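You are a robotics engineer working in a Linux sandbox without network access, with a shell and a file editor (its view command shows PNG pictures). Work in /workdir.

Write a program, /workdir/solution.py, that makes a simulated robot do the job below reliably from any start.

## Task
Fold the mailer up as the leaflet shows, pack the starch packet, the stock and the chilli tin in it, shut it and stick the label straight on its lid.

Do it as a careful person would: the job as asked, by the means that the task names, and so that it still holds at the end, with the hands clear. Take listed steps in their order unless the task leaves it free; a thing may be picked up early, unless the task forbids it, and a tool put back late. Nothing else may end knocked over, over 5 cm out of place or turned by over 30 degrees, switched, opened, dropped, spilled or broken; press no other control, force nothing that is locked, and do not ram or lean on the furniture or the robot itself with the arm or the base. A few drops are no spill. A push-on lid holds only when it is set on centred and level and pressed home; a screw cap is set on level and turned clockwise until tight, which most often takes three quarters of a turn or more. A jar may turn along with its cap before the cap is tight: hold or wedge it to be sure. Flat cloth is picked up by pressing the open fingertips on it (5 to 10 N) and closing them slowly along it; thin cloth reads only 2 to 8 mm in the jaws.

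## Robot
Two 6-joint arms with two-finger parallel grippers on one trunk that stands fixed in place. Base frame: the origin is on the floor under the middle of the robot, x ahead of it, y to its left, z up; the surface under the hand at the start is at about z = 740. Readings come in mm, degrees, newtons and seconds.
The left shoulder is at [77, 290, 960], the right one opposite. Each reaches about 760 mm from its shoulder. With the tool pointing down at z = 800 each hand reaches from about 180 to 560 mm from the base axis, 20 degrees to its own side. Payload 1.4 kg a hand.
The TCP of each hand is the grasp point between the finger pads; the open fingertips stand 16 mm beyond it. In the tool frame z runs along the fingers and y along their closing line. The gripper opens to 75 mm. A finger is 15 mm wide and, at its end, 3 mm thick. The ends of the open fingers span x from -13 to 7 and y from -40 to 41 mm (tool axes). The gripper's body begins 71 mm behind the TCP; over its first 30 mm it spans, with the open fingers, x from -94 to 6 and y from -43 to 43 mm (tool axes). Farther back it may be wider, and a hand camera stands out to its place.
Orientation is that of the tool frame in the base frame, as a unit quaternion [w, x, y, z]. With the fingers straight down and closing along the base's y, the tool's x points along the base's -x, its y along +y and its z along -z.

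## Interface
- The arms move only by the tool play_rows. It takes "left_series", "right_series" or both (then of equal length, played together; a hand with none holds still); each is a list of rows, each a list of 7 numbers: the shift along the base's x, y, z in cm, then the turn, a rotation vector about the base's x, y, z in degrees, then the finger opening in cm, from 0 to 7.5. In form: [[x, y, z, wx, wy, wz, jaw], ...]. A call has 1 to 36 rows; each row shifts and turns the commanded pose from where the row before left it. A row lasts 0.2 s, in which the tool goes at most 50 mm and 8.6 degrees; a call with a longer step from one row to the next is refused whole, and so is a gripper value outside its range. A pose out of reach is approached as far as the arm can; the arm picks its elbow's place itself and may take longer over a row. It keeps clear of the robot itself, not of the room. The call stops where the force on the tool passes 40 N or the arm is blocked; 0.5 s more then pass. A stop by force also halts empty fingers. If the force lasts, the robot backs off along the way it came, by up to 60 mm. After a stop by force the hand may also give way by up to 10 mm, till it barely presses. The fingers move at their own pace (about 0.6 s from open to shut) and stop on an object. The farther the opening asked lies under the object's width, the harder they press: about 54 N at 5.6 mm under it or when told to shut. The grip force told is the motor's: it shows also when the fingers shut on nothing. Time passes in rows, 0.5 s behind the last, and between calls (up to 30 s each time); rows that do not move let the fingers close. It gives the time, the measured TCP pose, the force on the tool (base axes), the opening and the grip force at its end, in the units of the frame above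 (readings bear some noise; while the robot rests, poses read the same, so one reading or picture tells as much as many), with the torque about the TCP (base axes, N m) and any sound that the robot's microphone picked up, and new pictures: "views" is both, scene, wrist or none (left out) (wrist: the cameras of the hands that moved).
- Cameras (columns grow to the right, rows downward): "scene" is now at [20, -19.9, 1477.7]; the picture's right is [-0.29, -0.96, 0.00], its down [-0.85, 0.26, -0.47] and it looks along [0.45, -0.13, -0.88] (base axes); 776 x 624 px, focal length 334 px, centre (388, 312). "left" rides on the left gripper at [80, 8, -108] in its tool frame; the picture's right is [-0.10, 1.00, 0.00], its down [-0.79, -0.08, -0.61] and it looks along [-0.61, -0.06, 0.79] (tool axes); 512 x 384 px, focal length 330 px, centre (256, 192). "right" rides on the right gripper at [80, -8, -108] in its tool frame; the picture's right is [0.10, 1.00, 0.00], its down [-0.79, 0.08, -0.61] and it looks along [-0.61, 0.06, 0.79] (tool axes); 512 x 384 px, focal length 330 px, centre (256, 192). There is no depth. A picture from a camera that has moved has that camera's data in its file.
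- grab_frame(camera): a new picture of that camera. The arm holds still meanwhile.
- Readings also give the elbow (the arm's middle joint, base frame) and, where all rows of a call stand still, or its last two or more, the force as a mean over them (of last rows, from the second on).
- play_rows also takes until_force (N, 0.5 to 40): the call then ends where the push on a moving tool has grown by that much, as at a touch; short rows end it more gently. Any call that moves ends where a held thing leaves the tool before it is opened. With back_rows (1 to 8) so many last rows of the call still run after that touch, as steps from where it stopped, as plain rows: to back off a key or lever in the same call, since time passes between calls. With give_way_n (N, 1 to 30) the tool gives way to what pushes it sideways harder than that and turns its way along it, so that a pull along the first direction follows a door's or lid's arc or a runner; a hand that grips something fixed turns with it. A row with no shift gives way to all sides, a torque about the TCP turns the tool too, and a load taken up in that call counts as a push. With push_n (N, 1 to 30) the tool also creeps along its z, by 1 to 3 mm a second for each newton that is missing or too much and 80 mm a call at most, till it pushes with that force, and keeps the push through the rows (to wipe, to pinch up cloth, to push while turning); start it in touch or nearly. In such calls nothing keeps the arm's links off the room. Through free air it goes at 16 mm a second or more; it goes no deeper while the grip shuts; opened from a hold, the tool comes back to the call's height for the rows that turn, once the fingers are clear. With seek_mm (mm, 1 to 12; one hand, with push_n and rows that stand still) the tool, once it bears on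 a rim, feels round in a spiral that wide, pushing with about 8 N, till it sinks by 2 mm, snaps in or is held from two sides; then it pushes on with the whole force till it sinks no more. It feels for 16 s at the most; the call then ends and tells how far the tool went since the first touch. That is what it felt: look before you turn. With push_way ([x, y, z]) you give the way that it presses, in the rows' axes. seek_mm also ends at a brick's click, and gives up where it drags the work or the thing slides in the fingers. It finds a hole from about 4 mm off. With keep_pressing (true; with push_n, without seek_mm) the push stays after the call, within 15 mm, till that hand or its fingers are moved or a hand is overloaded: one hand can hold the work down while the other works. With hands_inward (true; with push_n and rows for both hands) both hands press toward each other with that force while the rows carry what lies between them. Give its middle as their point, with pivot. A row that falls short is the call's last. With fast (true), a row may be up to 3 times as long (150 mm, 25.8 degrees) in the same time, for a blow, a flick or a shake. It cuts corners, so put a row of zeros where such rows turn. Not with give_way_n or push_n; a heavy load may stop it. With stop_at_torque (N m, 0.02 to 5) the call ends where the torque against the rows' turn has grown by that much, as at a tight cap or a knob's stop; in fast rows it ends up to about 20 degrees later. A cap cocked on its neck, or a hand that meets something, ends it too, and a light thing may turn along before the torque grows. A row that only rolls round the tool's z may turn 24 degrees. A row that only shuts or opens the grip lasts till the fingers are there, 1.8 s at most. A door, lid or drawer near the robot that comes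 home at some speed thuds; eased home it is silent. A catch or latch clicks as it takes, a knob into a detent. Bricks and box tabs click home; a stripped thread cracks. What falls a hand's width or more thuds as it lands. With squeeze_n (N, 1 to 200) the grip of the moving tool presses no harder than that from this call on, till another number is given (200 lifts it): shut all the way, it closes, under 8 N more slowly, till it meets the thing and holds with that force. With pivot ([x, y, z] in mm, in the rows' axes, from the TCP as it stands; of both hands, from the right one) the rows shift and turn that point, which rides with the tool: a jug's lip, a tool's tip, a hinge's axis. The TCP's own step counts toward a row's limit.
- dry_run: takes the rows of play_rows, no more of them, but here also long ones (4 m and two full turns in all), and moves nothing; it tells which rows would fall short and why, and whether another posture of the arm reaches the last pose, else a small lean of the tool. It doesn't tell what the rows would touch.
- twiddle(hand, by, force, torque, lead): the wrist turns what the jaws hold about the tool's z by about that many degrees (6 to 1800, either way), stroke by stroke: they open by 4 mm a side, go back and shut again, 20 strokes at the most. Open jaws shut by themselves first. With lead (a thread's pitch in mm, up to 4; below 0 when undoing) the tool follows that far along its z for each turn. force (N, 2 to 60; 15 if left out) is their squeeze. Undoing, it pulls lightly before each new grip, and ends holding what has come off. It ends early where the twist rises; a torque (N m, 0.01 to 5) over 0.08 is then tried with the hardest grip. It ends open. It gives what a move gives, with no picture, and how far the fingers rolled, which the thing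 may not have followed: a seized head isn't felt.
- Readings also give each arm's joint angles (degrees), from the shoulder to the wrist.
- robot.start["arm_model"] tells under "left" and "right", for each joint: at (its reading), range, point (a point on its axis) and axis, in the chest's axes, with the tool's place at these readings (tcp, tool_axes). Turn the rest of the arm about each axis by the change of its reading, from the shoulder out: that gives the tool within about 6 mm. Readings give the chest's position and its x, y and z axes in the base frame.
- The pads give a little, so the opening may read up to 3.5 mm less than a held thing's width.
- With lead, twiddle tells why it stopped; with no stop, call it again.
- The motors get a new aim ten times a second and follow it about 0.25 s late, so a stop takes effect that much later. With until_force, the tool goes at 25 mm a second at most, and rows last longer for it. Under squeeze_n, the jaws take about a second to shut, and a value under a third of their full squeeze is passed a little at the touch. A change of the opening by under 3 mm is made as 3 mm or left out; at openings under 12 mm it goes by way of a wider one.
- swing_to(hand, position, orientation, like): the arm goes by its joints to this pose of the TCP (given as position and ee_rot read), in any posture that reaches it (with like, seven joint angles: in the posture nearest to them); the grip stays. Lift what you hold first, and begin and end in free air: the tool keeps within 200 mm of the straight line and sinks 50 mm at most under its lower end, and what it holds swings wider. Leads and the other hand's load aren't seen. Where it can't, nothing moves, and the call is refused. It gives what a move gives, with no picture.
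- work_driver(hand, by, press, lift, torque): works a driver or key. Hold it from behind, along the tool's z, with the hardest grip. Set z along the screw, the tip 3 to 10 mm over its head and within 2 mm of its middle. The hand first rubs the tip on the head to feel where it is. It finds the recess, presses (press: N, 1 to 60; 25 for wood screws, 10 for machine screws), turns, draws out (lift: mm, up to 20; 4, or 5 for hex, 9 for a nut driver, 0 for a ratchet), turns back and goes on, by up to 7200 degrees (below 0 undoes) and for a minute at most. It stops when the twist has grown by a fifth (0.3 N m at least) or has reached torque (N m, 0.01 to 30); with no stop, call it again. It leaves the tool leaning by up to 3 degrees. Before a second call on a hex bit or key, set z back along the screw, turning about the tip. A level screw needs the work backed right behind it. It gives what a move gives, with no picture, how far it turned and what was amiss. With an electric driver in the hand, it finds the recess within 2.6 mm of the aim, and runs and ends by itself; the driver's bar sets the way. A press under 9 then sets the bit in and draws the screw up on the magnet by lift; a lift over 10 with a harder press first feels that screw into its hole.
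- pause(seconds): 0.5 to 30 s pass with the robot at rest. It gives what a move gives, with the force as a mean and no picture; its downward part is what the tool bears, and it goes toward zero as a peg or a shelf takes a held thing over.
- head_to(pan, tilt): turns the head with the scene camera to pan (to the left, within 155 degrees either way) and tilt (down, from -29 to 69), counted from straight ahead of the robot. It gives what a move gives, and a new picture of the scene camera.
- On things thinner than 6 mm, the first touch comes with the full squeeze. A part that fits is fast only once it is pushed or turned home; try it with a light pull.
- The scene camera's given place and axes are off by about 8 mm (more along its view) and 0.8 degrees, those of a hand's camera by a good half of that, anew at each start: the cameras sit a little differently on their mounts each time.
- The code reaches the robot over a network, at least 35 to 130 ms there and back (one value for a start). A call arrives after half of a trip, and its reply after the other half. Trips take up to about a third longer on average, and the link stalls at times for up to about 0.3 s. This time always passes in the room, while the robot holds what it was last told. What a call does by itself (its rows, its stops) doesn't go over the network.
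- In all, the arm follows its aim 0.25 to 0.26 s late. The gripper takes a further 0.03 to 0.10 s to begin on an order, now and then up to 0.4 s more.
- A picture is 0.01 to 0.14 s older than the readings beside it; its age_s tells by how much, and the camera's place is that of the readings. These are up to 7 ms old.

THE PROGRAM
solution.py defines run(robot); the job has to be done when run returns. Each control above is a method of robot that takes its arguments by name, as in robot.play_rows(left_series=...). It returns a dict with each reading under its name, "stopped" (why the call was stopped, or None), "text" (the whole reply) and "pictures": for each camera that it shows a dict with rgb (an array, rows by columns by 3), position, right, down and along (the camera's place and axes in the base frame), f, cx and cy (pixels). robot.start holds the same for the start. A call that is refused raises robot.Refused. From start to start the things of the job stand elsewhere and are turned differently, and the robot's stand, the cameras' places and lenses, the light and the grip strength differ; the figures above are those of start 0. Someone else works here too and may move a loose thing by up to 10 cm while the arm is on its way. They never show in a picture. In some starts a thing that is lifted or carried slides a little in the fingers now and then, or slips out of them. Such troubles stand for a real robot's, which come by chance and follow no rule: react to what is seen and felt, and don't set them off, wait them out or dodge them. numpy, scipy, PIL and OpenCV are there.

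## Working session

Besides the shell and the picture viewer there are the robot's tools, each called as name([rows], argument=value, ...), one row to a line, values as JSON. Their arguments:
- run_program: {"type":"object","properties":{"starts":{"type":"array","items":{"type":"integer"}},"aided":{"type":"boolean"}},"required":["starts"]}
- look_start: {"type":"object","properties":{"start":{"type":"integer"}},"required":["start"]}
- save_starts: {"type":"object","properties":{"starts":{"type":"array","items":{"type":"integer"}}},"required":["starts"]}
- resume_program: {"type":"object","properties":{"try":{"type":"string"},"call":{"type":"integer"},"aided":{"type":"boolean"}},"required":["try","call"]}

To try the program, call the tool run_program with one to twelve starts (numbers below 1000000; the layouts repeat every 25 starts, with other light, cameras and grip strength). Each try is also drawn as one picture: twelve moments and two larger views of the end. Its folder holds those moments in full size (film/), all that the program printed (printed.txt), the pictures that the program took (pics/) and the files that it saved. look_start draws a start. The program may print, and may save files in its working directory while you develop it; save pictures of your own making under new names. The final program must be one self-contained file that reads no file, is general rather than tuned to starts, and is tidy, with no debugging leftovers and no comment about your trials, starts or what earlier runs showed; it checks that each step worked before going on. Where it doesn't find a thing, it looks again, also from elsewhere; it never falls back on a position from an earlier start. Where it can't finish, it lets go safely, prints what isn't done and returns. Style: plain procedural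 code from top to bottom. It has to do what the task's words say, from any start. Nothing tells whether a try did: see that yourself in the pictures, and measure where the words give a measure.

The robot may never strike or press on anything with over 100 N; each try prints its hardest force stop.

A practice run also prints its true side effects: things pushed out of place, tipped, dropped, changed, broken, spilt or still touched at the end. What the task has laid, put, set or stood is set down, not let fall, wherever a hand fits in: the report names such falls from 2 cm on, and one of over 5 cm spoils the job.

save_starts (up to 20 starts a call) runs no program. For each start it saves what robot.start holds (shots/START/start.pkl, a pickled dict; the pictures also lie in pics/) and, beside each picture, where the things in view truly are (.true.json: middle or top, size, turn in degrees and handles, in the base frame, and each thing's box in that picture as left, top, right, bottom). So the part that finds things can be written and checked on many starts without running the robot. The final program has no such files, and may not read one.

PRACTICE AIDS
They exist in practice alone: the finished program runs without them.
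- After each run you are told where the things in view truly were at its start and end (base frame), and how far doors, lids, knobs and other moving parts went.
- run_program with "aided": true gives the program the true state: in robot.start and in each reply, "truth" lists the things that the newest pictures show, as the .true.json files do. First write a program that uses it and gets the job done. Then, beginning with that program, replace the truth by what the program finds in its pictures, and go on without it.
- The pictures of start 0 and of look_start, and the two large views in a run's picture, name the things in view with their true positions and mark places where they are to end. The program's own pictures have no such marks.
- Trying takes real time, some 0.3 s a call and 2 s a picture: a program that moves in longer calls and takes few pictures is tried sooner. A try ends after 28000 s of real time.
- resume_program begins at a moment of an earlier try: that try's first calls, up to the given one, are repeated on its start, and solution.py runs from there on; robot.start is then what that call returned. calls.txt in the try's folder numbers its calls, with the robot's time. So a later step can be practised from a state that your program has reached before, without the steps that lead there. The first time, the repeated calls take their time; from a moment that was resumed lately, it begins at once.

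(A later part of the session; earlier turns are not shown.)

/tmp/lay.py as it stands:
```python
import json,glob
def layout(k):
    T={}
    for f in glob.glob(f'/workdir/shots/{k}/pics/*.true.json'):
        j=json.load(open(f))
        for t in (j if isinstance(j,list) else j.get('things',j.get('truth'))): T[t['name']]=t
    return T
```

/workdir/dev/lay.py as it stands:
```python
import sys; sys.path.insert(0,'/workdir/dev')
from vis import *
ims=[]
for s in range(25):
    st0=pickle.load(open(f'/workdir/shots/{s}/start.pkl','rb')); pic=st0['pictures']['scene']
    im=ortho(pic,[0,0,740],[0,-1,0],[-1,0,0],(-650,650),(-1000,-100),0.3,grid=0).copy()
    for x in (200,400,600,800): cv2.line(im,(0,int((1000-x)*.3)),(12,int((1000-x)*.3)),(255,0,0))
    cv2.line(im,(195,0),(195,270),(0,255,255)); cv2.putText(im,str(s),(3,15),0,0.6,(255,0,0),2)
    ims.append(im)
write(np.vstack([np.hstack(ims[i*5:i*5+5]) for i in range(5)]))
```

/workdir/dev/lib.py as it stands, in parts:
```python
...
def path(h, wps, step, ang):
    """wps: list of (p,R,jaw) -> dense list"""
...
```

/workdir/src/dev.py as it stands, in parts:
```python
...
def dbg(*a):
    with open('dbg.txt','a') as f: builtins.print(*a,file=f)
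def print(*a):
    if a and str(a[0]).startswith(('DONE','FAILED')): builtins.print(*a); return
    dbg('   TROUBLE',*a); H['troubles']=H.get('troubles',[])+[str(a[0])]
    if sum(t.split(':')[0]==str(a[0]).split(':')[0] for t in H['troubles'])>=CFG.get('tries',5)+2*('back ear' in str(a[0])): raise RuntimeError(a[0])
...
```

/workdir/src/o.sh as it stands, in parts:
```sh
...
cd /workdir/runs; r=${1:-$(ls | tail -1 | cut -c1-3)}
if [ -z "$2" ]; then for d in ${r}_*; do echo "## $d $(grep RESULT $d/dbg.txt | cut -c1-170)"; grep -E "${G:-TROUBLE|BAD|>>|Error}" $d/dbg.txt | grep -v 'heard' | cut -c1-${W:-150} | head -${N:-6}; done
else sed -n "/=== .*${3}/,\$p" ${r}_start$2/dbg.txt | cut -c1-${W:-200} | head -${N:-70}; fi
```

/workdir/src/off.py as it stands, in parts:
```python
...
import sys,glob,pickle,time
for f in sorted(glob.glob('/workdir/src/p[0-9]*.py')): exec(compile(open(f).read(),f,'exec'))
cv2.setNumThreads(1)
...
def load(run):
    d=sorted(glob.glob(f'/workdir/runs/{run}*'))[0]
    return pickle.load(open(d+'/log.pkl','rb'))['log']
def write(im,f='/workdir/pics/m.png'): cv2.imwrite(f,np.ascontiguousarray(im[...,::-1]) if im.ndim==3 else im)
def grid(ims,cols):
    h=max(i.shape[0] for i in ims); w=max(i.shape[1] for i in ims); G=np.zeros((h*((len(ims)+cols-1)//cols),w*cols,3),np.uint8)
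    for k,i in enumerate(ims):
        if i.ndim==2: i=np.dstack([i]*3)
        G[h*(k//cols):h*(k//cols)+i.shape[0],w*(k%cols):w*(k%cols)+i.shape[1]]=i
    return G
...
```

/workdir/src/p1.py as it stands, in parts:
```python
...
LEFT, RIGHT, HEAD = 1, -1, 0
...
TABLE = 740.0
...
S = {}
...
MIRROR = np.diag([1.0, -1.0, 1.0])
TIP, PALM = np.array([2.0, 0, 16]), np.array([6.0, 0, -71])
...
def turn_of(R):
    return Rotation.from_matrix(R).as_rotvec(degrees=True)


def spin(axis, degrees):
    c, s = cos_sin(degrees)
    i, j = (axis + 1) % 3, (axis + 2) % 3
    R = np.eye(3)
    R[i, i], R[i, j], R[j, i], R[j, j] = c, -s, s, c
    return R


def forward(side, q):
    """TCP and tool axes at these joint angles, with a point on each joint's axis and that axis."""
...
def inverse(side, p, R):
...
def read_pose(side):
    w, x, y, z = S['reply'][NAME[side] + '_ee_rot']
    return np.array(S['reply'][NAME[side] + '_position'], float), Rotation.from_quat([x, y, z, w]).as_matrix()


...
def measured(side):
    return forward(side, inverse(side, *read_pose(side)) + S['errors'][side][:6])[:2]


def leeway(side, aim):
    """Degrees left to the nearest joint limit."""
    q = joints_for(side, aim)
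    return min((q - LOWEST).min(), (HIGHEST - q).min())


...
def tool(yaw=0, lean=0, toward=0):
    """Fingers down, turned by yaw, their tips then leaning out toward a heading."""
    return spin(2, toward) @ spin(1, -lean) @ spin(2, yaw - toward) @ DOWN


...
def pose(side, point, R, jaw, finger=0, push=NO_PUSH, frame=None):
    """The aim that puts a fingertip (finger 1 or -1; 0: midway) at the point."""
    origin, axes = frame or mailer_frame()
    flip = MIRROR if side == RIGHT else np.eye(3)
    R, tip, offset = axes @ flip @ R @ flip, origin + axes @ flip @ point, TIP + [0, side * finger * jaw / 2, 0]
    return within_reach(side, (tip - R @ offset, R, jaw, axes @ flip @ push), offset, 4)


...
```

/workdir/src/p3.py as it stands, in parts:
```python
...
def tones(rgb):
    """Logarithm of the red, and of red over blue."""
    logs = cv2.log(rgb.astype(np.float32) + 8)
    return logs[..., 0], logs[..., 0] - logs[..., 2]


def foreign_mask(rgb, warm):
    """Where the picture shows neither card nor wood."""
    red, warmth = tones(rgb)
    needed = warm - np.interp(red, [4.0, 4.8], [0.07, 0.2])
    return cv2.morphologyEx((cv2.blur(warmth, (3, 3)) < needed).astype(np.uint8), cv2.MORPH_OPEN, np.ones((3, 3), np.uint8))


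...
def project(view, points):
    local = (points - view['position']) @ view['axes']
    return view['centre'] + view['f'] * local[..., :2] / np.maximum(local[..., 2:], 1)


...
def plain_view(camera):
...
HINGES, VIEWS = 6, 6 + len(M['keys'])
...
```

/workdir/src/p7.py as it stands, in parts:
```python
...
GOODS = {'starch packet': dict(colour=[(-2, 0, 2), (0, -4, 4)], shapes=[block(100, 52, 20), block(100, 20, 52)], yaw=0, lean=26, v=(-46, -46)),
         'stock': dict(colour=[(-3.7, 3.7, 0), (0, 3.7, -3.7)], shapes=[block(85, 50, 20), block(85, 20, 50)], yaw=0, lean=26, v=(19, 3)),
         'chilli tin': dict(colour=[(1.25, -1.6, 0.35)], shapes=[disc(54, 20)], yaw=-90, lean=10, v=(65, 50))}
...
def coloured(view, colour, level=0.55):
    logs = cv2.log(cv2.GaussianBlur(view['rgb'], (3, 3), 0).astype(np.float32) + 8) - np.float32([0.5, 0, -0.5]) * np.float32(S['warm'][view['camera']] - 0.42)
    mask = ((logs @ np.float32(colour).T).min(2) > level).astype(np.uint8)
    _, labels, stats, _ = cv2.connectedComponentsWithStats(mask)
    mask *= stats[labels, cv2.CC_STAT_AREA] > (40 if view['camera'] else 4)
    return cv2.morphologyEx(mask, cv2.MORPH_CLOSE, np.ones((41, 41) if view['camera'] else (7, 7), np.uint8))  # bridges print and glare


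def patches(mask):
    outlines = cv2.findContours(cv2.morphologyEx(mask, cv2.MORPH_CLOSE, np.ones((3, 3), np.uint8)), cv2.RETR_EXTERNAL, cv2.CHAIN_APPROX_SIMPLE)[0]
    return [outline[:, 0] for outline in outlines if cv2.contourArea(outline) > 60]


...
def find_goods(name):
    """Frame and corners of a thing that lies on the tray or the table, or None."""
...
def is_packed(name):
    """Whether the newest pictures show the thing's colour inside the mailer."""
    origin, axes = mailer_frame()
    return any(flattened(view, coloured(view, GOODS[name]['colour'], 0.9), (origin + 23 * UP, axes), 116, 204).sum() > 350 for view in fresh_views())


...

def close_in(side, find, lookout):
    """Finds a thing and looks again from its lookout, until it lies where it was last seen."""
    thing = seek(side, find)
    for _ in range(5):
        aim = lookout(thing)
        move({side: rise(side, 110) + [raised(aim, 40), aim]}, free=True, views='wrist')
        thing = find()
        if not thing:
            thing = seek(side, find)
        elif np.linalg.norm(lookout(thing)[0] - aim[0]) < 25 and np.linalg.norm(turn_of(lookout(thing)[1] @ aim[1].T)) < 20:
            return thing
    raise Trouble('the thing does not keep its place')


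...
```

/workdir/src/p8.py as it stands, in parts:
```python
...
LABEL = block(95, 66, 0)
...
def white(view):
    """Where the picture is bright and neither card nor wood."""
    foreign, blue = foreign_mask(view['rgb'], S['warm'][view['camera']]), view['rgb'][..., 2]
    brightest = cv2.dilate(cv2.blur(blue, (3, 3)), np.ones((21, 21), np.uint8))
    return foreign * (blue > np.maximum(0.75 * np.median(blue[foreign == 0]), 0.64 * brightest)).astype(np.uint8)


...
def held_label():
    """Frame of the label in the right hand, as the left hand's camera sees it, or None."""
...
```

```bash
cd /workdir; cat > /tmp/gset.py <<'E'
import sys; sys.path.insert(0,'/workdir/src')
from off import *
out=[]
for d in sorted(glob.glob('/workdir/runs/08[023]_*')):
    if not os.path.exists(d+'/log.pkl'): continue
    P=pickle.load(open(d+'/log.pkl','rb'))
    if P['gauge'] is None: continue
    txt=open(d+'/dbg.txt').read(); T={}
    steps=[(int(n),s) for s,n in re.findall(r'=== (.*): call (\d+)',txt)]
    for e in P['log']:
        for t in e['r'].get('truth',[]): T[t['name']]=t
        step=[s for n,s in steps if n<e['n']][-1]
        if e['r']['pictures'] and (step.startswith('pack') or step.startswith('stick')):
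            out.append(dict(run=d[-12:],n=e['n'],where=e['where'],step=step,r={k:v for k,v in e['r'].items() if k!='truth'},T=dict(T),errors=P['S']['errors'],warm=P['S']['warm'],gauge=P['gauge'],aim=e['aim']))
pickle.dump(out,open('/tmp/gset.pkl','wb')); print(len(out))
import collections; print(collections.Counter((o['step'],re.sub(r':\d+','',o['where'])) for o in out))
E
python3 /tmp/gset.py
cat > /tmp/g2.py <<'E'
import sys; sys.path.insert(0,'/workdir/src')
from off import *
G=pickle.load(open('/tmp/gset.pkl','rb')); ims=[]
for o in G:
    if not o['step'].startswith('pack') or 'close_in' not in o['where']: continue
    name=o['step'][9:]; S.update(reply=o['r'],errors=o['errors'],warm=o['warm'])
    th=find_goods(name); t,e=o['gauge']; p=o['T'][name]['centre']; p=e[:2]+(spin(2,e[2]-t[2])@[p[0]-t[0],p[1]-t[1],0])[:2]
    err=None if th is None else th[0][0][:2]-p
    seek='seek' in o['where']
    if err is None or np.linalg.norm(err)>(18 if seek else 9):
        print(o['run'],o['n'],name,'seek' if seek else 'look',err,p.round())
        v=plain_view(LEFT); im=v['rgb'].copy()
        for c in patches(coloured(v,GOODS[name]['colour'])): cv2.polylines(im,[c],True,(255,255,0),1)
        cv2.putText(im,f"{o['run']} {o['n']}",(2,375),0,.6,(255,0,255),2); ims.append(cv2.resize(im,None,fx=.6,fy=.6,interpolation=cv2.INTER_AREA))
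write(grid(ims[:20],5))
E
python3 /tmp/g2.py
```

```text
265
Counter({('stick the label on', 'close_in/seek'): 27, ('pack the chilli tin', 'close_in/seek'): 26, ('pack the chilli tin', 'pack/close_in'): 23, ('pack the stock', 'pack/close_in'): 20, ('stick the label on', 'take_label/close_in'): 20, ('pack the starch packet', 'pack'): 18, ('pack the stock', 'close_in/seek'): 17, ('pack the stock', 'pack'): 16, ('pack the chilli tin', 'pack'): 15, ('pack the starch packet', 'close_in/seek'): 11, ('pack the starch packet', 'pack/close_in'): 11, ('pack the starch packet', 'pack/look'): 9, ('stick the label on', 'recover/look'): 9, ('pack the stock', 'pack/look'): 8, ('stick the label on', 'stick_label'): 8, ('pack the chilli tin', 'pack/look'): 7, ('stick the label on', '<module>'): 5, ('pack the starch packet', 'recover/look'): 3, ('stick the label on', 'stick_label/look'): 3, ('pack the stock', 'recover/look'): 3, ('pack the chilli tin', 'recover/look'): 3, ('pack the chilli tin', '<module>'): 1, ('pack the starch packet', '<module>'): 1, ('pack the stock', '<module>'): 1})
082_start111 199 stock look [-1.6  9. ] [449. 315.]
083_start109 214 chilli tin look None [316. 461.]
083_start109 216 chilli tin look None [316. 461.]
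083_start109 218 chilli tin look None [316. 461.]
083_start109 220 chilli tin look None [316. 461.]
083_start109 222 chilli tin look None [316. 461.]
083_start109 229 chilli tin look None [316. 461.]
083_start109 231 chilli tin look None [316. 461.]
083_start109 233 chilli tin look None [316. 461.]
083_start109 235 chilli tin look None [316. 461.]
083_start109 237 chilli tin look None [316. 461.]
083_start109 244 chilli tin look None [316. 461.]
083_start109 246 chilli tin look None [316. 461.]
083_start109 248 chilli tin look None [316. 461.]
083_start109 250 chilli tin look None [316. 461.]
083_start109 252 chilli tin look None [316. 461.]
083_start112 223 starch packet look [ 9.1 -3.9] [346. 483.]
083_start119 210 stock look None [561. 477.]
083_start119 212 stock look None [561. 477.]
083_start119 214 stock look None [561. 477.]
083_start119 216 stock look None [561. 477.]
083_start119 217 stock look None [561. 477.]
083_start119 227 stock look None [568. 479.]
083_start119 229 stock look None [568. 479.]
083_start119 230 stock look None [568. 479.]
083_start119 237 stock look None [568. 479.]
083_start119 239 stock look None [568. 479.]
```

```bash
cd /workdir; cat > /tmp/g3.py <<'E'
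import sys; sys.path.insert(0,'/workdir/src')
from off import *
G=pickle.load(open('/tmp/gset.pkl','rb')); ims=[]
for o in G:
    if (o['run'],o['n']) not in (('083_start109',214),('083_start119',210),('083_start119',227)): continue
    name=o['step'][9:]; S.update(reply=o['r'],errors=o['errors'],warm=o['warm'])
    view=plain_view(LEFT); im=view['rgb'].copy()
    logs = cv2.log(cv2.GaussianBlur(view['rgb'], (3, 3), 0).astype(np.float32) + 8) - np.float32([0.5, 0, -0.5]) * np.float32(S['warm'][view['camera']] - 0.42)
    sc=(logs @ np.float32(GOODS[name]['colour']).T).min(2)
    m=np.zeros_like(im)
    for lv,c in ((0.1,(0,0,160)),(0.2,(0,160,160)),(0.35,(200,200,0)),(0.55,(255,0,0))): m[sc>lv]=c
    for c in patches(coloured(view,GOODS[name]['colour'])): cv2.polylines(im,[c],True,(255,255,0),1)
    ims+=[im,m,255*foreign_mask(view['rgb'],S['warm'][LEFT])]
write(cv2.resize(grid(ims,3),None,fx=.7,fy=.7,interpolation=cv2.INTER_AREA))
E
python3 /tmp/g3.py
```

```text
(no output)
```

View /workdir/pics/m.png

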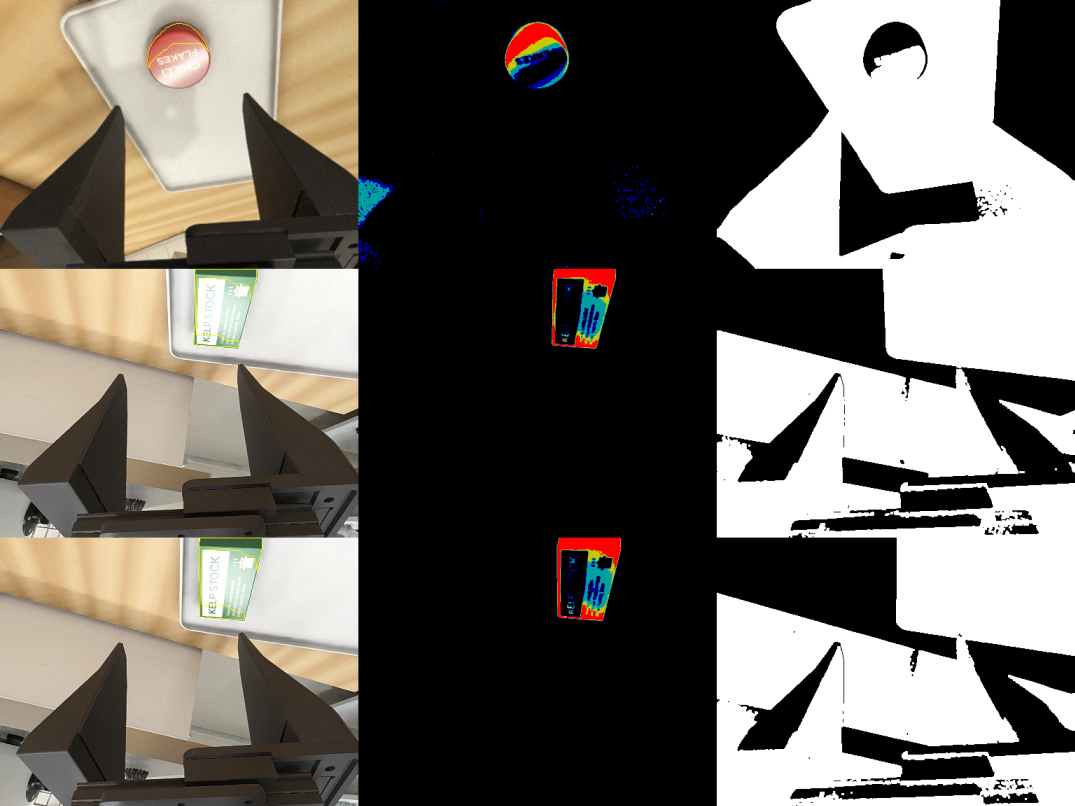

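```bash
cd /workdir; for k in 100 102 112; do echo "### $k"; sed -n '/=== stick the label/,$p' runs/083_start$k/dbg.txt | sed -E 's/ (sta|sto|chi)\[[^]]*\]//g' | sed 's/stick_label//;s/take_label/tl/' | cut -c1-175 | awk '/TROUBLE/{print;exit}1' | head -26; done; cat /tmp/lab.py
```

```text
### 100
=== stick the label on: call 300 t=805.3
#301 close_in/seek:1259 R[-243 -318 241]e[-1 2 1]F[0 0 -1]w72 M[-1 -3 0]
#302 tl/close_in:1271 R[-281 -414 129]e[0 1 -1]F[-1 1 2]w72 M[-1 -3 0]
#303 /tl:1551 R[-279 -419 75]e[0 0 0]F[-1 0 1]w34 M[-1 -3 0]
#304 /tl:1552 R[-247 -428 77]e[2 0 2]F[0 -1 -2]w34 M[-1 -3 0]
#305 /tl:1554 R[-256 -428 84]e[3 -3 7]F[0 1 0]w0.3 M[-1 -3 0] lab[-229 -432 85 -16 3]
#306 /tl:1556 R[-263 -423 190]e[3 0 5]F[1 -1 -2]w0.3 M[-1 -3 0] lab[-247 -424 170 -15 41]
#307 :1584 L[36 77 201]e[-1 -1 1]F[-2 2 -1]w74 R[-16 -14 160]e[1 -1 0]F[-1 -3 -1]w0.3 M[-1 -3 0] lab[3 -15 140 -1 39]
   see q=0.68 at [381. -13.  17.] err[ 1.6  5.5 -0. ] TK+10 LT+7 RO+5 RT-7 0.8s
#308 :1594 L[42 74 203]e[5 -3 3]F[1 0 3]w74 R[27 31 93]e[-113 -94 30]F[-3 -4 -4]w0.3 M[-2 -6 0] lab[55 28 92 -4 49]
   >> right hand out of reach, approached as far as the arm can row 10 (row 10: joint 6 at its end (1 is at the shoulder); short by 12.0 mm and 3.0 degrees)
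#309 :1594 L[47 72 206]e[10 -5 6]F[3 0 6]w74 R[33 30 96]e[-107 -95 33]F[-3 1 -7]w0.3 M[-2 -6 0] lab[59 27 90 -5 50]
   >> right hand out of reach, approached as far as the arm can row 1 (row 1: joint 6 at its end (1 is at the shoulder); short by 36.0 mm and 7.0 degrees)
   TROUBLE stick the label on: a pose is out of reach
### 102
=== stick the label on: call 286 t=797.6
#287 close_in/seek:1259 R[-281 -294 243]e[0 2 3]F[2 -1 0]w72 M[-2 0 0]
#288 tl/close_in:1271 R[-131 -437 129]e[1 -2 -2]F[1 0 1]w72 M[-2 0 0]
#289 /tl:1551 R[-130 -437 76]e[0 0 1]F[0 -1 2]w34 M[-2 0 0]
#290 /tl:1552 R[-98 -439 76]e[1 1 1]F[-2 1 2]w34 M[-2 0 0]
#291 /tl:1554 R[-104 -437 82]e[5 2 5]F[3 0 -1]w0.4 M[-2 0 0] lab[-76 -439 84 -6 0]
#292 /tl:1556 R[-116 -438 184]e[1 0 -1]F[0 0 -1]w0.4 M[-2 0 0] lab[-98 -441 165 -7 42]
#293 :1584 L[36 74 201]e[0 -1 1]F[-2 0 -1]w72 R[-19 -15 157]e[-1 0 -3]F[-1 -1 2]w0.4 M[-2 0 0] lab[2 -18 137 -2 39]
   see q=0.55 at [389. -13.  22.] err[ 1.3  2.2 -0.7] TK-5 LO+11 RO+5 3.2s
#294 :1594 L[37 69 201]e[0 -2 1]F[-1 2 -1]w72 R[-29 52 88]e[1 -5 13]F[-5 -2 1]w0.4 M[-2 2 2] lab[-37 77 86 111 6]
   >> right hand out of reach, approached as far as the arm can row 18 (row 18: the arm would meet the other arm; short by 8.0 mm and 8.0 degrees)
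#295 :1594 R[-29 52 88]e[1 -5 13]F[-5 -3 1]w0.4 M[-2 2 2]
   >> right hand out of reach, approached as far as the arm can row 1 (row 1: the arm would meet the other arm; short by 11.0 mm and 9.0 degrees)
#296 :1595 R[-30 53 86]e[1 -4 4]F[-4 -1 1]w0.4 M[-2 2 2] lab[-37 77 83 112 4]
   >> right hand out of reach, approached as far as the arm can row 1 (row 1: the arm would meet the other arm; short by 30.0 mm and 8.0 degrees)
   TROUBLE stick the label on: a pose is out of reach
### 112
=== stick the label on: call 335 t=907.8
#336 close_in/seek:1259 R[-278 -301 243]e[1 -1 3]F[3 0 1]w70 M[-1 2 1]
#337 tl/close_in:1271 R[-220 -225 129]e[-1 3 -2]F[0 -1 2]w70 M[-1 2 1]
#338 /tl:1551 R[-207 -223 70]e[0 1 -1]F[-1 -1 2]w56 M[-1 2 1]
#339 /tl:1552 R[-179 -232 70]e[-2 2 -1]F[-2 1 0]w56 M[-1 2 1]
#340 /tl:1554 R[-198 -234 80]e[2 -2 3]F[2 0 0]w0.3 M[-1 2 1] lab[-167 -240 89 -10 8]
#341 /tl:1556 R[-207 -231 187]e[1 -2 2]F[0 0 -2]w0.3 M[-1 2 1] lab[-193 -238 171 -10 57]
#342 :1584 L[36 72 203]e[0 0 3]F[-3 2 -1]w72 R[-19 -19 160]e[0 -1 0]F[0 -1 2]w0.3 M[-1 2 1] lab[-2 -17 141 3 45]
   see q=0.62 at [386. -14.  21.] err[ 1.6 -1.8 -1.2] TK+10 RO+5 0.8s
#343 :1594 R[1 2 164]e[1 -2 1]F[-2 -2 0]w0.3 M[-2 2 1] lab[18 3 145 0 43]
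#344 :1595 R[-41 5 82]e[-1 1 -1]F[2 0 2]w0.3 M[-2 2 1] lab[-13 5 83 1 3]
#345 :1597 L[28 -17 95]e[-1 1 -1]F[-1 1 1]w24 M[-2 2 1]
#346 :1598 L[28 -17 73]e[-1 1 -3]F[1 -1 11]w24 M[-3 2 1]
#347 :1600 R[-76 5 89]e[-1 0 0]F[2 1 -2]w16 M[-3 2 1] lab[-16 4 74 1 2]
#348 :1602 L[28 -17 73]e[-1 1 -3]F[0 0 11]w24 R[-57 -215 182]e[0 1 2]F[-4 1 -1]w51 M[-3 2 1]
#349 :1603 L[22 -19 103]e[1 -1 2]F[-4 3 -1]w48 M[-3 2 1]
#350 :1605 L[9 -16 89]e[0 1 -3]F[-1 1 -1]w48 M[-3 2 1]
#351 :1605 L[-14 -15 87]e[0 2 -5]F[0 -1 -2]w48 M[-3 2 1]
#352 :1605 L[-37 -15 87]e[0 2 -5]F[1 0 -1]w48 M[-3 2 1]
#353 :1605 L[41 -18 91]e[-1 1 -1]F[-5 4 -1]w48 M[-3 2 1]
#354 /look:642 L[-40 216 179]e[0 1 -1]F[3 -3 1]w48 R[-56 -215 182]e[0 0 2]F[-3 0 0]w51 M[-3 2 1]
   see q=0.60 at [385. -15.  22.] err[ 1.4 -2.3 -0.4] TK+10 0.8s
RESULT DONE
import sys; sys.path.insert(0,'/workdir/src')
from off import *
import off
for run in sys.argv[1:]:
    d=sorted(glob.glob(f'/workdir/runs/{run}*'))[0]; P=pickle.load(open(d+'/log.pkl','rb')); L=P['log']; S.update(P['S']); g=P['gauge']
    def to_gauge(p):
        t,e=g; d=spin(2,e[2]-t[2])@[p[0]-t[0],p[1]-t[1],0]; return np.array([e[0]+d[0],e[1]+d[1],p[2]])
    for e in L:
        if 'label' in e['where'] or 'seek' in e['where']:
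            tr=[t for t in e['r'].get('truth',[]) if t['name']=='label']
            if not tr or e['n']<L[-1]['n']-45: continue
            S['reply']=e['r']; p,R=measured(RIGHT); c=to_gauge(tr[0]['centre'])
            s=f"{e['n']} {e['where']} tip-true {p+R@TIP-c} "
            for v in fresh_views():
                if v['camera']!=RIGHT: continue
                middle,extent=(400,-400,TABLE+75),(440,520)
                sheet = flattened(v, 255 * white(v), (middle, np.eye(3)), *extent) > 127
                sheet = cv2.morphologyEx(sheet.astype(np.uint8), cv2.MORPH_CLOSE, np.ones((5, 5), np.uint8))
                sheet = cv2.morphologyEx(cv2.fillPoly(sheet, patches(sheet), 1), cv2.MORPH_OPEN, cv2.getStructuringElement(cv2.MORPH_ELLIPSE, (15, 15)))
                for cells in patches(sheet):
                    points = middle + np.c_[cells[:, ::-1] - np.subtract(extent, 1) / 2, np.zeros(len(cells))]
                    centre, heading, length, width = footprint(v, project(v, points), middle[2])
                    if length<130: s+=f" [{centre-c} {heading:.1f} {length:.1f}x{width:.1f}] cam {v['position']-c}"
                f=find_label()
                if f: s+=f" found {f[0]-c}"
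                write(np.hstack([v['rgb'],np.dstack([white(v)*255]*3)]),f"/tmp/lab_{run}_{e['n']}.png")
            print(s)
```

```bash
cd /workdir; cat > /tmp/h1.py <<'E'
import sys; sys.path.insert(0,'/workdir/src')
from off import *
G=pickle.load(open('/tmp/gset.pkl','rb')); ims=[]
for o in G:
    if not re.match(r'stick_label:\d+$',o['where']) or 'left' not in o['r']['pictures']: continue
    S.update(reply=o['r'],errors=o['errors'],warm=o['warm'],label=np.array([[0, 1, 0], [0, 0, 1], [1, 0, 0]]))
    view,(p,R)=plain_view(LEFT),measured(RIGHT); im=view['rgb'].copy()
    axes = R @ S['label'] @ spin(1, 4); ex=p + R @ TIP + 36 * axes[:, 0], axes
    for c in patches(white(view)): cv2.polylines(im,[c],True,(255,255,0),1)
    def draw(f,col): cv2.polylines(im,[cv2.convexHull(project(view,f[0]+LABEL@f[1].T).astype(np.int32))],True,col,1)
    draw(ex,(0,0,255)); f=held_label()
    if f: draw(f,(255,0,0)); print(o['run'],o['n'],axes.T@(f[0]-ex[0]),turn_of(axes.T@f[1]))
    cv2.putText(im,f"{o['run']} {o['n']}",(2,375),0,.6,(255,0,255),2); ims.append(cv2.resize(im,None,fx=.7,fy=.7,interpolation=cv2.INTER_AREA))
write(grid(ims,4))
E
python3 /tmp/h1.py
```

```text
083_start100 307 [ 100.6 -173.2  124.6] [-10.7 -39.4 107. ]
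083_start100 314 [ 1.9 11.5 -7.8] [-1.  14.3  3. ]
083_start102 293 [-119.8   15.8  -21.9] [  1.6  67.8 -81.4]
083_start102 301 [-129.1   -9.   -52.2] [  2.3  68.3 -65.8]
083_start102 308 [  0.6 -10.4  -7.8] [ -0.7   9.8 -14. ]
083_start112 342 [  1.6 -29.3 -20.5] [ -1.3   7.2 -12. ]
```

View /workdir/pics/m.png

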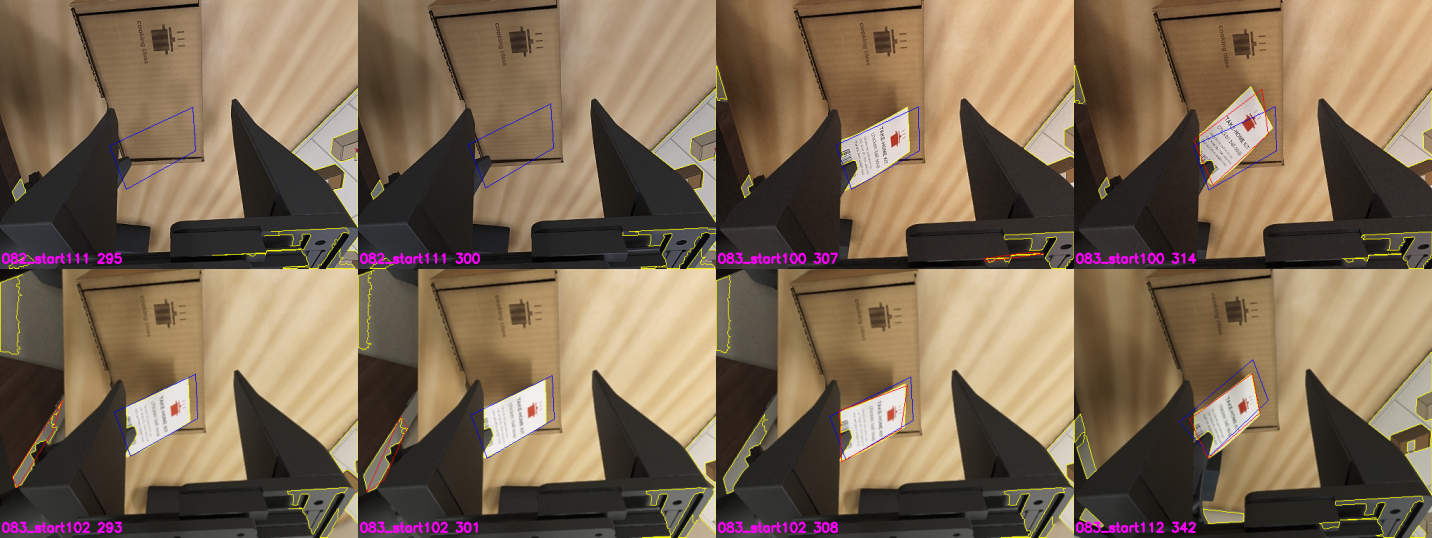

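```bash
cd /workdir; for k in 114 124; do echo "### $k"; sed -n '/=== turn the mailer/,$p' runs/083_start$k/dbg.txt | sed -E 's/ (sta|sto|chi)\[[^]]*\]//g' | sed 's/stick_label//;s/take_label/tl/' | cut -c1-175 | grep -v "drag:8[0-9][0-9] " | awk '/TROUBLE stick/{print;exit}1' | head -30; done; python3 /tmp/lab.py 083_start124 | head -4 | cut -c1-250;  python3 src/m.py 083_start124 -3 r 3 0.8
```

```text
### 114
=== turn the mailer: call 281 t=775.8
   see q=0.65 at [380. -16.  17.] err[ 0.4 -1.1 -0.3]  0.5s
   see q=0.65 at [383. -15.  16.] err[ 0.8 -0.  -0.8] LID-5 0.9s
   see q=0.65 at [384. -16.  17.] err[ 1.1 -1.2 -0.2] LID-5 1.0s
   see q=0.70 at [384. -15.  17.] err[ 1.   0.3 -0.1] LID-5 LI+5 0.8s
   see q=0.64 at [386. -17.  18.] err[ 1.4 -0.8 -0.7] LID-6 0.7s
   TROUBLE turn the mailer: the mailer does not slide into place
#317 recover/withdraw:767 L[26 58 190]e[0 0 1]F[0 0 0]w50 M[-1 1 1]
#318 recover/withdraw:767 R[-7 -73 188]e[1 1 2]F[-2 -1 -2]w52 M[-1 1 1]
#319 recover/look:642 L[-45 216 179]e[1 2 -1]F[2 -1 2]w50 R[-50 -213 180]e[1 3 0]F[-6 -1 -1]w52 M[-1 1 1]
   see q=0.69 at [384. -16.  19.] err[-0.7  0.  -0.4] TK+10 1.4s
=== stick the label on: call 319 t=840.1
#320 close_in/seek:1259 R[-260 -310 241]e[1 1 1]F[3 0 2]w72 M[1 0 0]
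#321 tl/close_in:1271 R[-82 -314 130]e[0 -2 0]F[0 -1 1]w72 M[1 0 0]
#322 /tl:1551 R[-86 -311 116]e[-4 -2 41]F[0 2 -1]w42 M[1 0 0]
   STOPPED stopped in row 4 (right hand): the arm was blocked; the commanded pose is now the measured one
   >> the right forearm leant on something, up to 13 N 
   TROUBLE stick the label on: stopped in row 4 (right hand): the arm was blocked; the commanded pose is now the measured one
### 124
=== turn the mailer: call 279 t=763.6
   see q=0.57 at [376. -15.  14.] err[1.7 1.3 0.3] LI+6 0.5s
   see q=0.55 at [387. -15.  17.] err[3.1 1.6 0.3] LID-5 LI+6 0.6s
   see q=0.57 at [385. -16.  20.] err[ 2.6  0.4 -0. ] LID-6 LI+5 RFE-6 0.8s
=== stick the label on: call 300 t=798.5
#301 close_in/seek:1259 R[-262 -305 243]e[-1 3 3]F[1 0 0]w71 M[-3 0 0]
#302 tl/close_in:1271 R[-196 -314 128]e[2 0 -2]F[0 0 1]w71 M[-3 0 0]
#303 close_in/seek:1259 R[-260 -308 241]e[1 0 1]F[2 -1 0]w71 M[-3 0 0]
#304 tl/close_in:1271 R[-198 -312 130]e[0 1 0]F[0 0 2]w71 M[-3 0 0]
#305 close_in/seek:1259 R[-261 -308 242]e[1 1 2]F[-2 0 -2]w71 M[-3 0 0]
#306 tl/close_in:1271 R[-202 -314 129]e[-4 -1 -1]F[1 0 0]w71 M[-3 0 0]
#307 close_in/seek:1259 R[-259 -310 239]e[3 -1 -1]F[-1 -1 -2]w71 M[-3 0 0]
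#308 tl/close_in:1271 R[-198 -313 129]e[-1 0 -1]F[0 0 1]w71 M[-3 0 0]
#309 close_in/seek:1259 L[25 61 189]e[1 -2 -3]F[0 -1 0]w50 R[-262 -307 241]e[0 1 1]F[-1 0 -2]w71 M[-3 0 0]
#310 tl/close_in:1271 R[-198 -313 129]e[0 0 -1]F[-1 2 1]w71 M[-3 0 0]
#311 close_in/seek:1259 R[-260 -308 242]e[2 0 2]F[1 -1 -1]w71 M[-3 0 0]
   TROUBLE stick the label on: the thing does not keep its place
301 close_in/seek:1259 tip-true [-115.1  -42.5  167.7]  [[76.4  7.8  0. ] -90.0 27.0x19.0] cam [-193.4  -45.7  287.6] [[-4.  -0.3  0. ] 31.0 94.5x72.4] cam [-193.4  -45.7  287.6] found [-0.2  1.2  0. ]
302 take_label/close_in:1271 tip-true [-50.2 -28.   53.3]  [[-108.6 -137.7    0. ] 90.0 16.0x15.0] cam [-135.7   12.8  161.2]
303 close_in/seek:1259 tip-true [-112.5  -44.4  165.7]  [[ 260.9 -163.7    0. ] -90.0 14.0x10.0] cam [-191.8  -47.4  284.7] [[76.9 10.5  0. ] -82.9 30.4x18.6] cam [-191.8  -47.4  284.7] [[-3.2  0.4  0. ] 31.3 94.5x71.9] cam [-191.8  -47.4  284.7] fou
304 take_label/close_in:1271 tip-true [-52.3 -27.6  54.9]  [[-110.6 -138.2    0. ] -90.0 17.0x15.0] cam [-137.1   13.2  162.9]
```

```bash
cd /workdir; python3 - <<'E'
import cv2,numpy as np,glob
a=cv2.imread('/tmp/lab_083_start124_302.png'); b=cv2.imread('/tmp/lab_083_start124_301.png')
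f=sorted(glob.glob('/workdir/runs/083_start114/film/*'))[-1]; c=cv2.imread(f); c=cv2.resize(c,(int(c.shape[1]*500/c.shape[0]),500))
top=cv2.resize(np.vstack([a,b]),None,fx=500/768,fy=500/768,interpolation=cv2.INTER_AREA)
cv2.imwrite('pics/m.png',np.hstack([top,c]))
E
sed -n '/=== turn the mailer/,$p' runs/083_start114/dbg.txt | sed -E 's/ (sta|sto|chi)\[[^]]*\]//g' | cut -c1-175 | head -18
```

```text
=== turn the mailer: call 281 t=775.8
#282 turn_mailer/drag:825 L[12 66 103]e[-1 0 0]F[2 -2 1]w50 R[-16 -65 103]e[0 1 0]F[0 0 2]w52 M[1 0 0]
#283 turn_mailer/drag:826 L[10 67 79]e[-3 1 -3]F[-3 1 5]w50 R[-19 -69 76]e[-4 -3 -7]F[1 1 3]w51 M[1 0 0]
#284 turn_mailer/drag:829 L[-10 57 80]e[-12 -3 -2]F[4 0 5]w50 R[1 -85 77]e[3 -10 -6]F[-3 -2 2]w52 M[1 0 0] LT=88
#285 turn_mailer/drag:829 L[-17 51 80]e[-9 -1 -3]F[4 0 4]w50 R[22 -89 77]e[12 -8 -6]F[-1 0 1]w52 M[1 0 0]
#286 turn_mailer/drag:833 L[-16 52 80]e[-8 -1 -2]F[2 0 4]w50 R[17 -88 76]e[7 -7 -7]F[-2 -1 2]w52 M[1 0 0]
#287 turn_mailer/drag:833 L[-15 52 80]e[-7 -1 -3]F[-1 1 3]w50 R[14 -87 76]e[4 -6 -7]F[2 0 2]w52 M[1 0 0]
#288 turn_mailer/drag:836 L[11 67 190]e[1 2 0]F[-1 1 -2]w50 R[1 -80 185]e[-2 -3 0]F[-2 -1 -2]w52 M[-10 0 -5]
   see q=0.65 at [380. -16.  17.] err[ 0.4 -1.1 -0.3]  0.5s
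#289 turn_mailer/drag:825 L[23 61 104]e[0 -2 1]F[0 0 1]w50 R[-22 -64 101]e[1 0 -1]F[0 -1 1]w52 M[0 1 0]
#290 turn_mailer/drag:826 L[21 65 80]e[-1 2 -3]F[2 -2 8]w50 R[-28 -66 76]e[-4 -1 -7]F[2 0 4]w51 M[0 1 0]
#291 turn_mailer/drag:829 L[25 65 80]e[1 2 -3]F[-2 -2 6]w50 R[-2 -72 79]e[14 -6 -3]F[-2 -2 1]w52 M[1 1 0]
#292 turn_mailer/drag:829 L[27 65 80]e[3 2 -2]F[0 -2 3]w50 R[7 -73 79]e[16 -5 -4]F[-2 0 1]w52 M[2 1 0]
#293 turn_mailer/drag:833 L[27 65 80]e[3 2 -2]F[0 -2 4]w50 R[0 -71 78]e[10 -3 -5]F[0 0 1]w52 M[2 1 0]
#294 turn_mailer/drag:833 L[27 65 80]e[3 2 -2]F[2 -2 4]w50 R[-5 -70 77]e[4 -2 -5]F[2 1 2]w52 M[2 1 0]
#295 turn_mailer/drag:836 L[29 65 188]e[2 0 -3]F[-2 0 -2]w50 R[-3 -69 190]e[2 1 2]F[1 1 -1]w52 M[-8 0 -5]
   see q=0.65 at [383. -15.  16.] err[ 0.8 -0.  -0.8] LID-5 0.9s
#296 turn_mailer/drag:825 L[24 63 103]e[1 -1 0]F[3 -2 1]w50 R[-22 -62 101]e[0 2 -2]F[0 0 1]w52 M[-1 0 1]
```

View /workdir/pics/m.png

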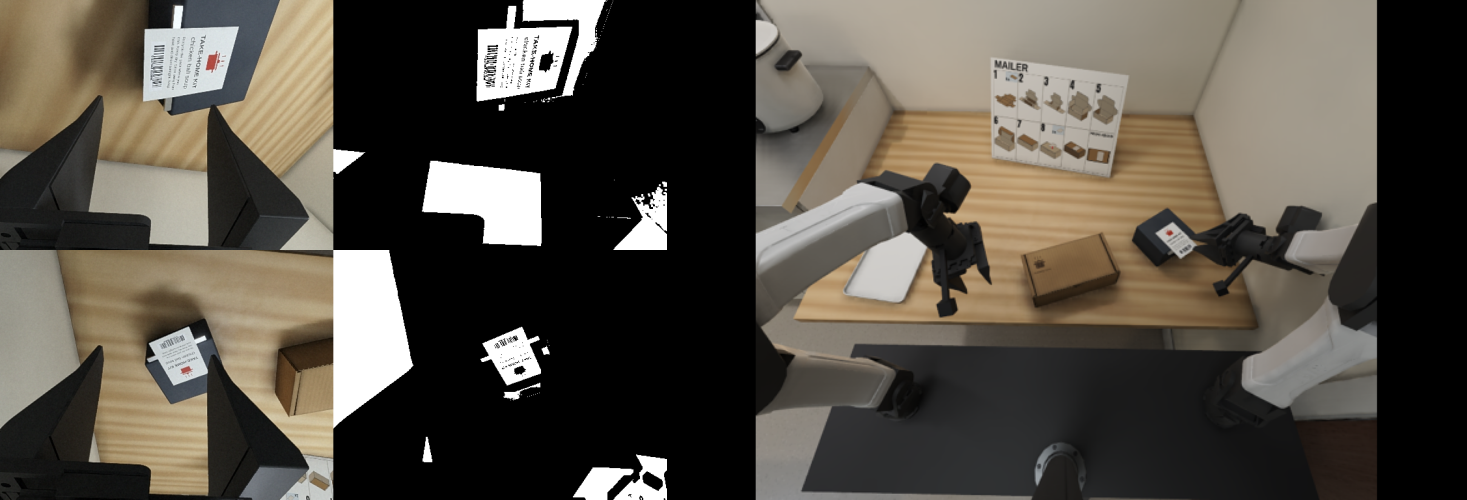

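```bash
cd /workdir; cat > /tmp/t4.py <<'E'
import sys; sys.path.insert(0,'/workdir/src'); sys.path.insert(0,'/tmp')
from off import *
from lay import *
L=load('083_start114')
for e in L:
    if e['n'] in (321,322):
        S['reply']=e['r']; q=inverse(RIGHT,*read_pose(RIGHT)); print(q,forward(RIGHT,q)[2][2:5].round(),forward(RIGHT,q)[0])
        q=inverse(RIGHT,*e['aim'][RIGHT][:2]); print('aim',q,forward(RIGHT,q)[2][2:5].round())
S.update(errors=np.zeros((3,12)),mailer=np.zeros(VIEWS))
for k in range(25):
    T=layout(k); c=np.array(T['label']['centre']); h=T['label']['yaw']+90
    def aim(along,up,lean,dy=0):
        R=spin(2,h+dy)@tool(-90,lean); return c+spin(2,h)@[along,0,up]-R@TIP,R
    s=f'{k:2d} {c[:2].astype(int)} {h:+3.0f} '
    for way in ((55,0),(45,0),(50,-8),(45,-8),(42,-14),(45,8)):
        a=aim(-66,-10,*way); q=inverse(RIGHT,*a); P=forward(RIGHT,q)[2]; s+=f" | {leeway(RIGHT,aim(-45,0,*way)):3.0f} {P[3,1]:4.0f} {P[4,1]:4.0f}"
    print(s)
print('lay')
for yaw in (5,10,15,20,25,30,35,40):
    s=f'{yaw}'
    for x in (375,390,410):
        S['mailer'][[0,1,5]]=x,-15,yaw; lab=np.array([[0, 1, 0], [0, 0, 1], [1, 0, 0]]); s+=' |'
        for slope in (30,35,40,45):
            s+=f" {leeway(RIGHT,pose(RIGHT,[-50,15,84],MIRROR @ spin(1, slope) @ lab.T @ MIRROR,0)):3.0f}"
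    print(s,inverse(RIGHT,*pose(RIGHT,[-50,15,84],MIRROR @ spin(1, 30) @ lab.T @ MIRROR,0)[:2]))
E
python3 /tmp/t4.py
```

```text
[-20.6  15.6 112.8  37.2  69.1  39.5] [[ 145. -332. 1214.]
 [ 360. -413. 1109.]
 [ 377. -419. 1038.]] [ 410.  -340.5  888.3]
aim [-20.9  14.9 114.3  36.1  69.6  37. ] [[ 142. -331. 1215.]
 [ 355. -412. 1107.]
 [ 373. -419. 1035.]]
[-26.2  13.8 125.3  20.5  56.4  36.7] [[ 135. -337. 1216.]
 [ 319. -428. 1070.]
 [ 342. -439. 1001.]] [ 401.9 -341.5  872.6]
aim [-32.   24.9 137.3 -10.8  40.8  35.8] [[ 171. -369. 1199.]
 [ 283. -439.  984.]
 [ 313. -458.  920.]]
 0 [ 290 -497]  +2  |  30 -547 -550 |  32 -542 -550 |  23 -514 -530 |  25 -515 -531 |  22 -496 -519 |  39 -567 -567
 1 [ 372 -374] +15  |  16 -449 -474 |  20 -447 -469 |  11 -424 -454 |  14 -425 -452 |  12 -411 -439 |  27 -469 -484
 2 [ 483 -454] +15  |  41 -524 -554 |  49 -525 -549 |  43 -503 -534 |  46 -505 -532 |  44 -492 -519 |  46 -546 -564
 3 [ 405 -308]  +4  |  -1 -343 -369 |   7 -348 -367 |  -1 -330 -349 |   4 -333 -349 |   5 -325 -337 |  11 -364 -384
 4 [ 427 -525] +16  |  34 -610 -628 |  44 -607 -623 |  42 -583 -608 |  47 -584 -607 |  52 -568 -593 |  42 -630 -638
 5 [ 375 -459] -18  |   3 -391 -436 |  10 -406 -442 |   3 -378 -419 |   7 -387 -423 |   8 -380 -413 |  15 -427 -461
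 6 [ 415 -334]  +7  |   6 -375 -406 |  13 -379 -403 |   5 -359 -385 |   9 -363 -386 |  10 -353 -373 |  18 -397 -420
 7 [ 415 -372] +14  |  19 -438 -469 |  25 -440 -464 |  16 -417 -448 |  19 -420 -447 |  18 -407 -434 |  31 -459 -479
 8 [ 303 -432] +24  |  31 -579 -562 |  38 -560 -553 |  31 -544 -541 |  31 -538 -538 |  27 -517 -525 |  41 -580 -566
 9 [ 417 -340] +12  |  12 -398 -430 |  18 -401 -425 |  10 -381 -409 |  14 -383 -409 |  13 -373 -395 |  24 -420 -441
10 [ 410 -459] +18  |  34 -550 -569 |  44 -546 -563 |  37 -523 -549 |  39 -524 -547 |  36 -508 -534 |  42 -568 -577
11 [ 364 -520]  +1  |  34 -542 -570 |  39 -546 -569 |  29 -516 -550 |  32 -521 -551 |  30 -506 -538 |  43 -571 -587
12 [ 334 -302]  +3  | -15 -323 -359 |  -7 -332 -358 | -15 -311 -339 | -10 -317 -340 |  -8 -311 -327 |  -2 -350 -375
13 [ 488 -295] -13  |  13 -294 -291 |  19 -297 -296 |  10 -280 -273 |  10 -282 -277 |   2 -272 -266 |  21 -311 -315
14 [ 460 -298] +36  |  37 -443 -462 |  42 -436 -450 |  33 -423 -443 |  36 -421 -438 |  34 -408 -425 |  44 -449 -459
15 [ 435 -371]  -5  |   7 -367 -398 |  15 -375 -400 |   7 -354 -379 |  12 -359 -381 |  13 -351 -369 |  19 -393 -418
16 [ 351 -449] -26  |  -7 -350 -396 |   1 -368 -405 |  -6 -343 -380 |  -1 -352 -386 |   1 -348 -377 |   5 -387 -424
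17 [ 376 -357] +17  |  14 -438 -464 |  19 -436 -458 |  10 -414 -443 |  13 -415 -442 |  12 -402 -429 |  26 -457 -472
18 [ 349 -400]  +2  |   6 -420 -453 |  11 -425 -453 |   2 -397 -433 |   6 -401 -434 |   5 -389 -422 |  17 -448 -470
19 [ 409 -362] -11  |  -2 -339 -366 |   6 -348 -370 |  -1 -329 -347 |   4 -334 -351 |   6 -327 -339 |   9 -364 -388
20 [ 332 -421] +14  |  24 -509 -518 |  26 -501 -513 |  18 -477 -497 |  20 -477 -496 |  17 -459 -483 |  33 -524 -528
21 [ 344 -311] +17  |   1 -391 -418 |   7 -390 -412 |  -2 -368 -397 |   1 -369 -396 |   0 -357 -383 |  12 -410 -426
22 [ 342 -419]  +4  |  12 -453 -480 |  17 -454 -478 |   8 -426 -460 |  11 -430 -460 |   9 -415 -448 |  23 -479 -495
23 [ 359 -351] +13  |   7 -416 -444 |  12 -416 -440 |   3 -392 -424 |   7 -395 -423 |   5 -381 -410 |  18 -437 -455
24 [ 352 -352] +30  |  27 -495 -499 |  28 -481 -489 |  20 -465 -480 |  22 -461 -476 |  18 -444 -463 |  35 -500 -501
lay
5 |  -9 -11 -12 -13 |  -6  -8  -9 -10 |  -2  -4  -6  -7 [ 54.3  22.4 153.4 -44.2 131.  120.2]
10 |  -1  -3  -4  -5 |   2  -0  -1  -2 |   5   3   1   0 [ 50.5  22.5 156.3 -51.7 124.2 113.1]
15 |   7   5   4   3 |   9   7   6   5 |  11  10   8   7 [ 46.3  23.  158.4 -57.3 116.7 106.9]
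20 |   8  11  11  10 |  10  13  12  12 |  14  16  15  14 [ 41.8  23.5 159.5 -61.1 108.7 101.3]
25 |   7  10  14  17 |  10  13  16  18 |  13  16  20  20 [ 37.2  23.9 159.7 -63.1 100.5  96.1]
30 |   7  10  14  18 |  10  13  17  21 |  14  17  20  25 [ 32.6  24.3 159.1 -63.4  92.3  91.3]
35 |   8  11  15  19 |  11  14  18  22 |  15  18  22  26 [ 28.4  24.7 157.7 -62.2  84.3  86.7]
40 |  10  13  17  21 |  13  16  20  24 |  17  20  24  28 [ 24.5  25.1 155.5 -59.7  76.6  82.1]
```

```bash
cd /workdir; cat > /tmp/t5.py <<'E'
import sys; sys.path.insert(0,'/workdir/src'); sys.path.insert(0,'/tmp')
from off import *
from lay import *
ims=[]
for k in range(25):
    T=layout(k); r=pickle.load(open(f'/workdir/shots/{k}/start.pkl','rb'))
    S.update(reply=r,errors=np.zeros((3,12)),warm={})
    view=plain_view(HEAD)
    columns, rows = project(view, np.mgrid[320:600:8, -150:150:8, TABLE:TABLE + 1].reshape(3, -1).T).astype(int).T
    S['warm'][HEAD] = np.median(tones(view['rgb'])[1][rows, columns])
    cells = np.moveaxis(np.mgrid[0:1000:4, -900:700:4, TABLE:TABLE + 1][..., 0], 0, -1)
    taken = cv2.remap(foreign_mask(view['rgb'], S['warm'][HEAD]), project(view, cells).astype(np.float32), None, cv2.INTER_NEAREST,borderValue=1)
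    e=-900+4*taken[140:190].argmin(1)
    print(k,T['label']['centre'][1],T['label']['yaw']+90,np.percentile(e,[10,50,90]),'gap',T['label']['centre'][1]-np.median(e))
for d in sorted(glob.glob('/workdir/runs/083_*')):
    R=pickle.load(open(d+'/log.pkl','rb'))['S']['room']; e=-700+4*(R[140:190]>0).argmax(1); print(d[-3:],np.percentile(e,[10,50,90]))
E
python3 /tmp/t5.py
```

```text
0 -497.0 2.0 [-624.4 -572.  -348. ] gap 75.0
1 -374.0 15.0 [-564. -552. -552.] gap 178.0
2 -454.0 15.0 [-400. -358.  -88.] gap -96.0
3 -308.0 4.0 [-696. -556. -552.] gap 248.0
4 -525.0 16.0 [-727.6 -716.  -700. ] gap 191.0
5 -459.0 -18.0 [-564.4 -502.  -194. ] gap 43.0
6 -334.0 7.0 [-536. -536. -436.] gap 202.0
7 -372.0 14.0 [-616.  -592.  -587.6] gap 220.0
8 -432.0 24.0 [-608. -608. -604.] gap 176.0
9 -340.0 12.0 [-560.  -556.  -439.6] gap 216.0
10 -459.0 18.0 [-400.4 -210.   -63.2] gap -249.0
11 -520.0 1.0 [-560.4 -508.  -443.6] gap -12.0
12 -302.0 3.0 [-556. -552. -436.] gap 250.0
13 -295.0 -13.0 [-512. -404. -252.] gap 109.0
14 -298.0 36.0 [-516. -432. -328.] gap 134.0
15 -371.0 -5.0 [-304.4 -212.    56.4] gap -159.0
16 -449.0 -26.0 [-632.4 -578.  -515.6] gap 129.0
17 -357.0 17.0 [-608. -608. -608.] gap 251.0
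18 -400.0 2.0 [-664.  -270.  -135.6] gap -130.0
19 -362.0 -11.0 [-848.4 -552.  -552. ] gap 190.0
20 -421.0 14.0 [-868. -828. -172.] gap 407.0
21 -311.0 17.0 [-572.4 -544.  -453.2] gap 233.0
22 -419.0 4.0 [-645.6 -620.  -620. ] gap 201.0
23 -351.0 13.0 [-628.8 -564.  -470.8] gap 213.0
24 -352.0 30.0 [-572.  -222.    -7.6] gap -130.0
100 [-700. -640. -584.]
102 [-644. -620. -596.]
104 [-700. -700. -616.]
105 [-672. -622. -592.]
109 [-584.4 -536.  -535.6]
112 [-544. -540. -540.]
113 [-504. -504. -500.]
114 [-504. -504. -500.]
116 [-660.  -630.  -603.6]
119 [-584. -580. -572.]
121 [-620. -548. -548.]
124 [-565.2 -548.  -548. ]
```

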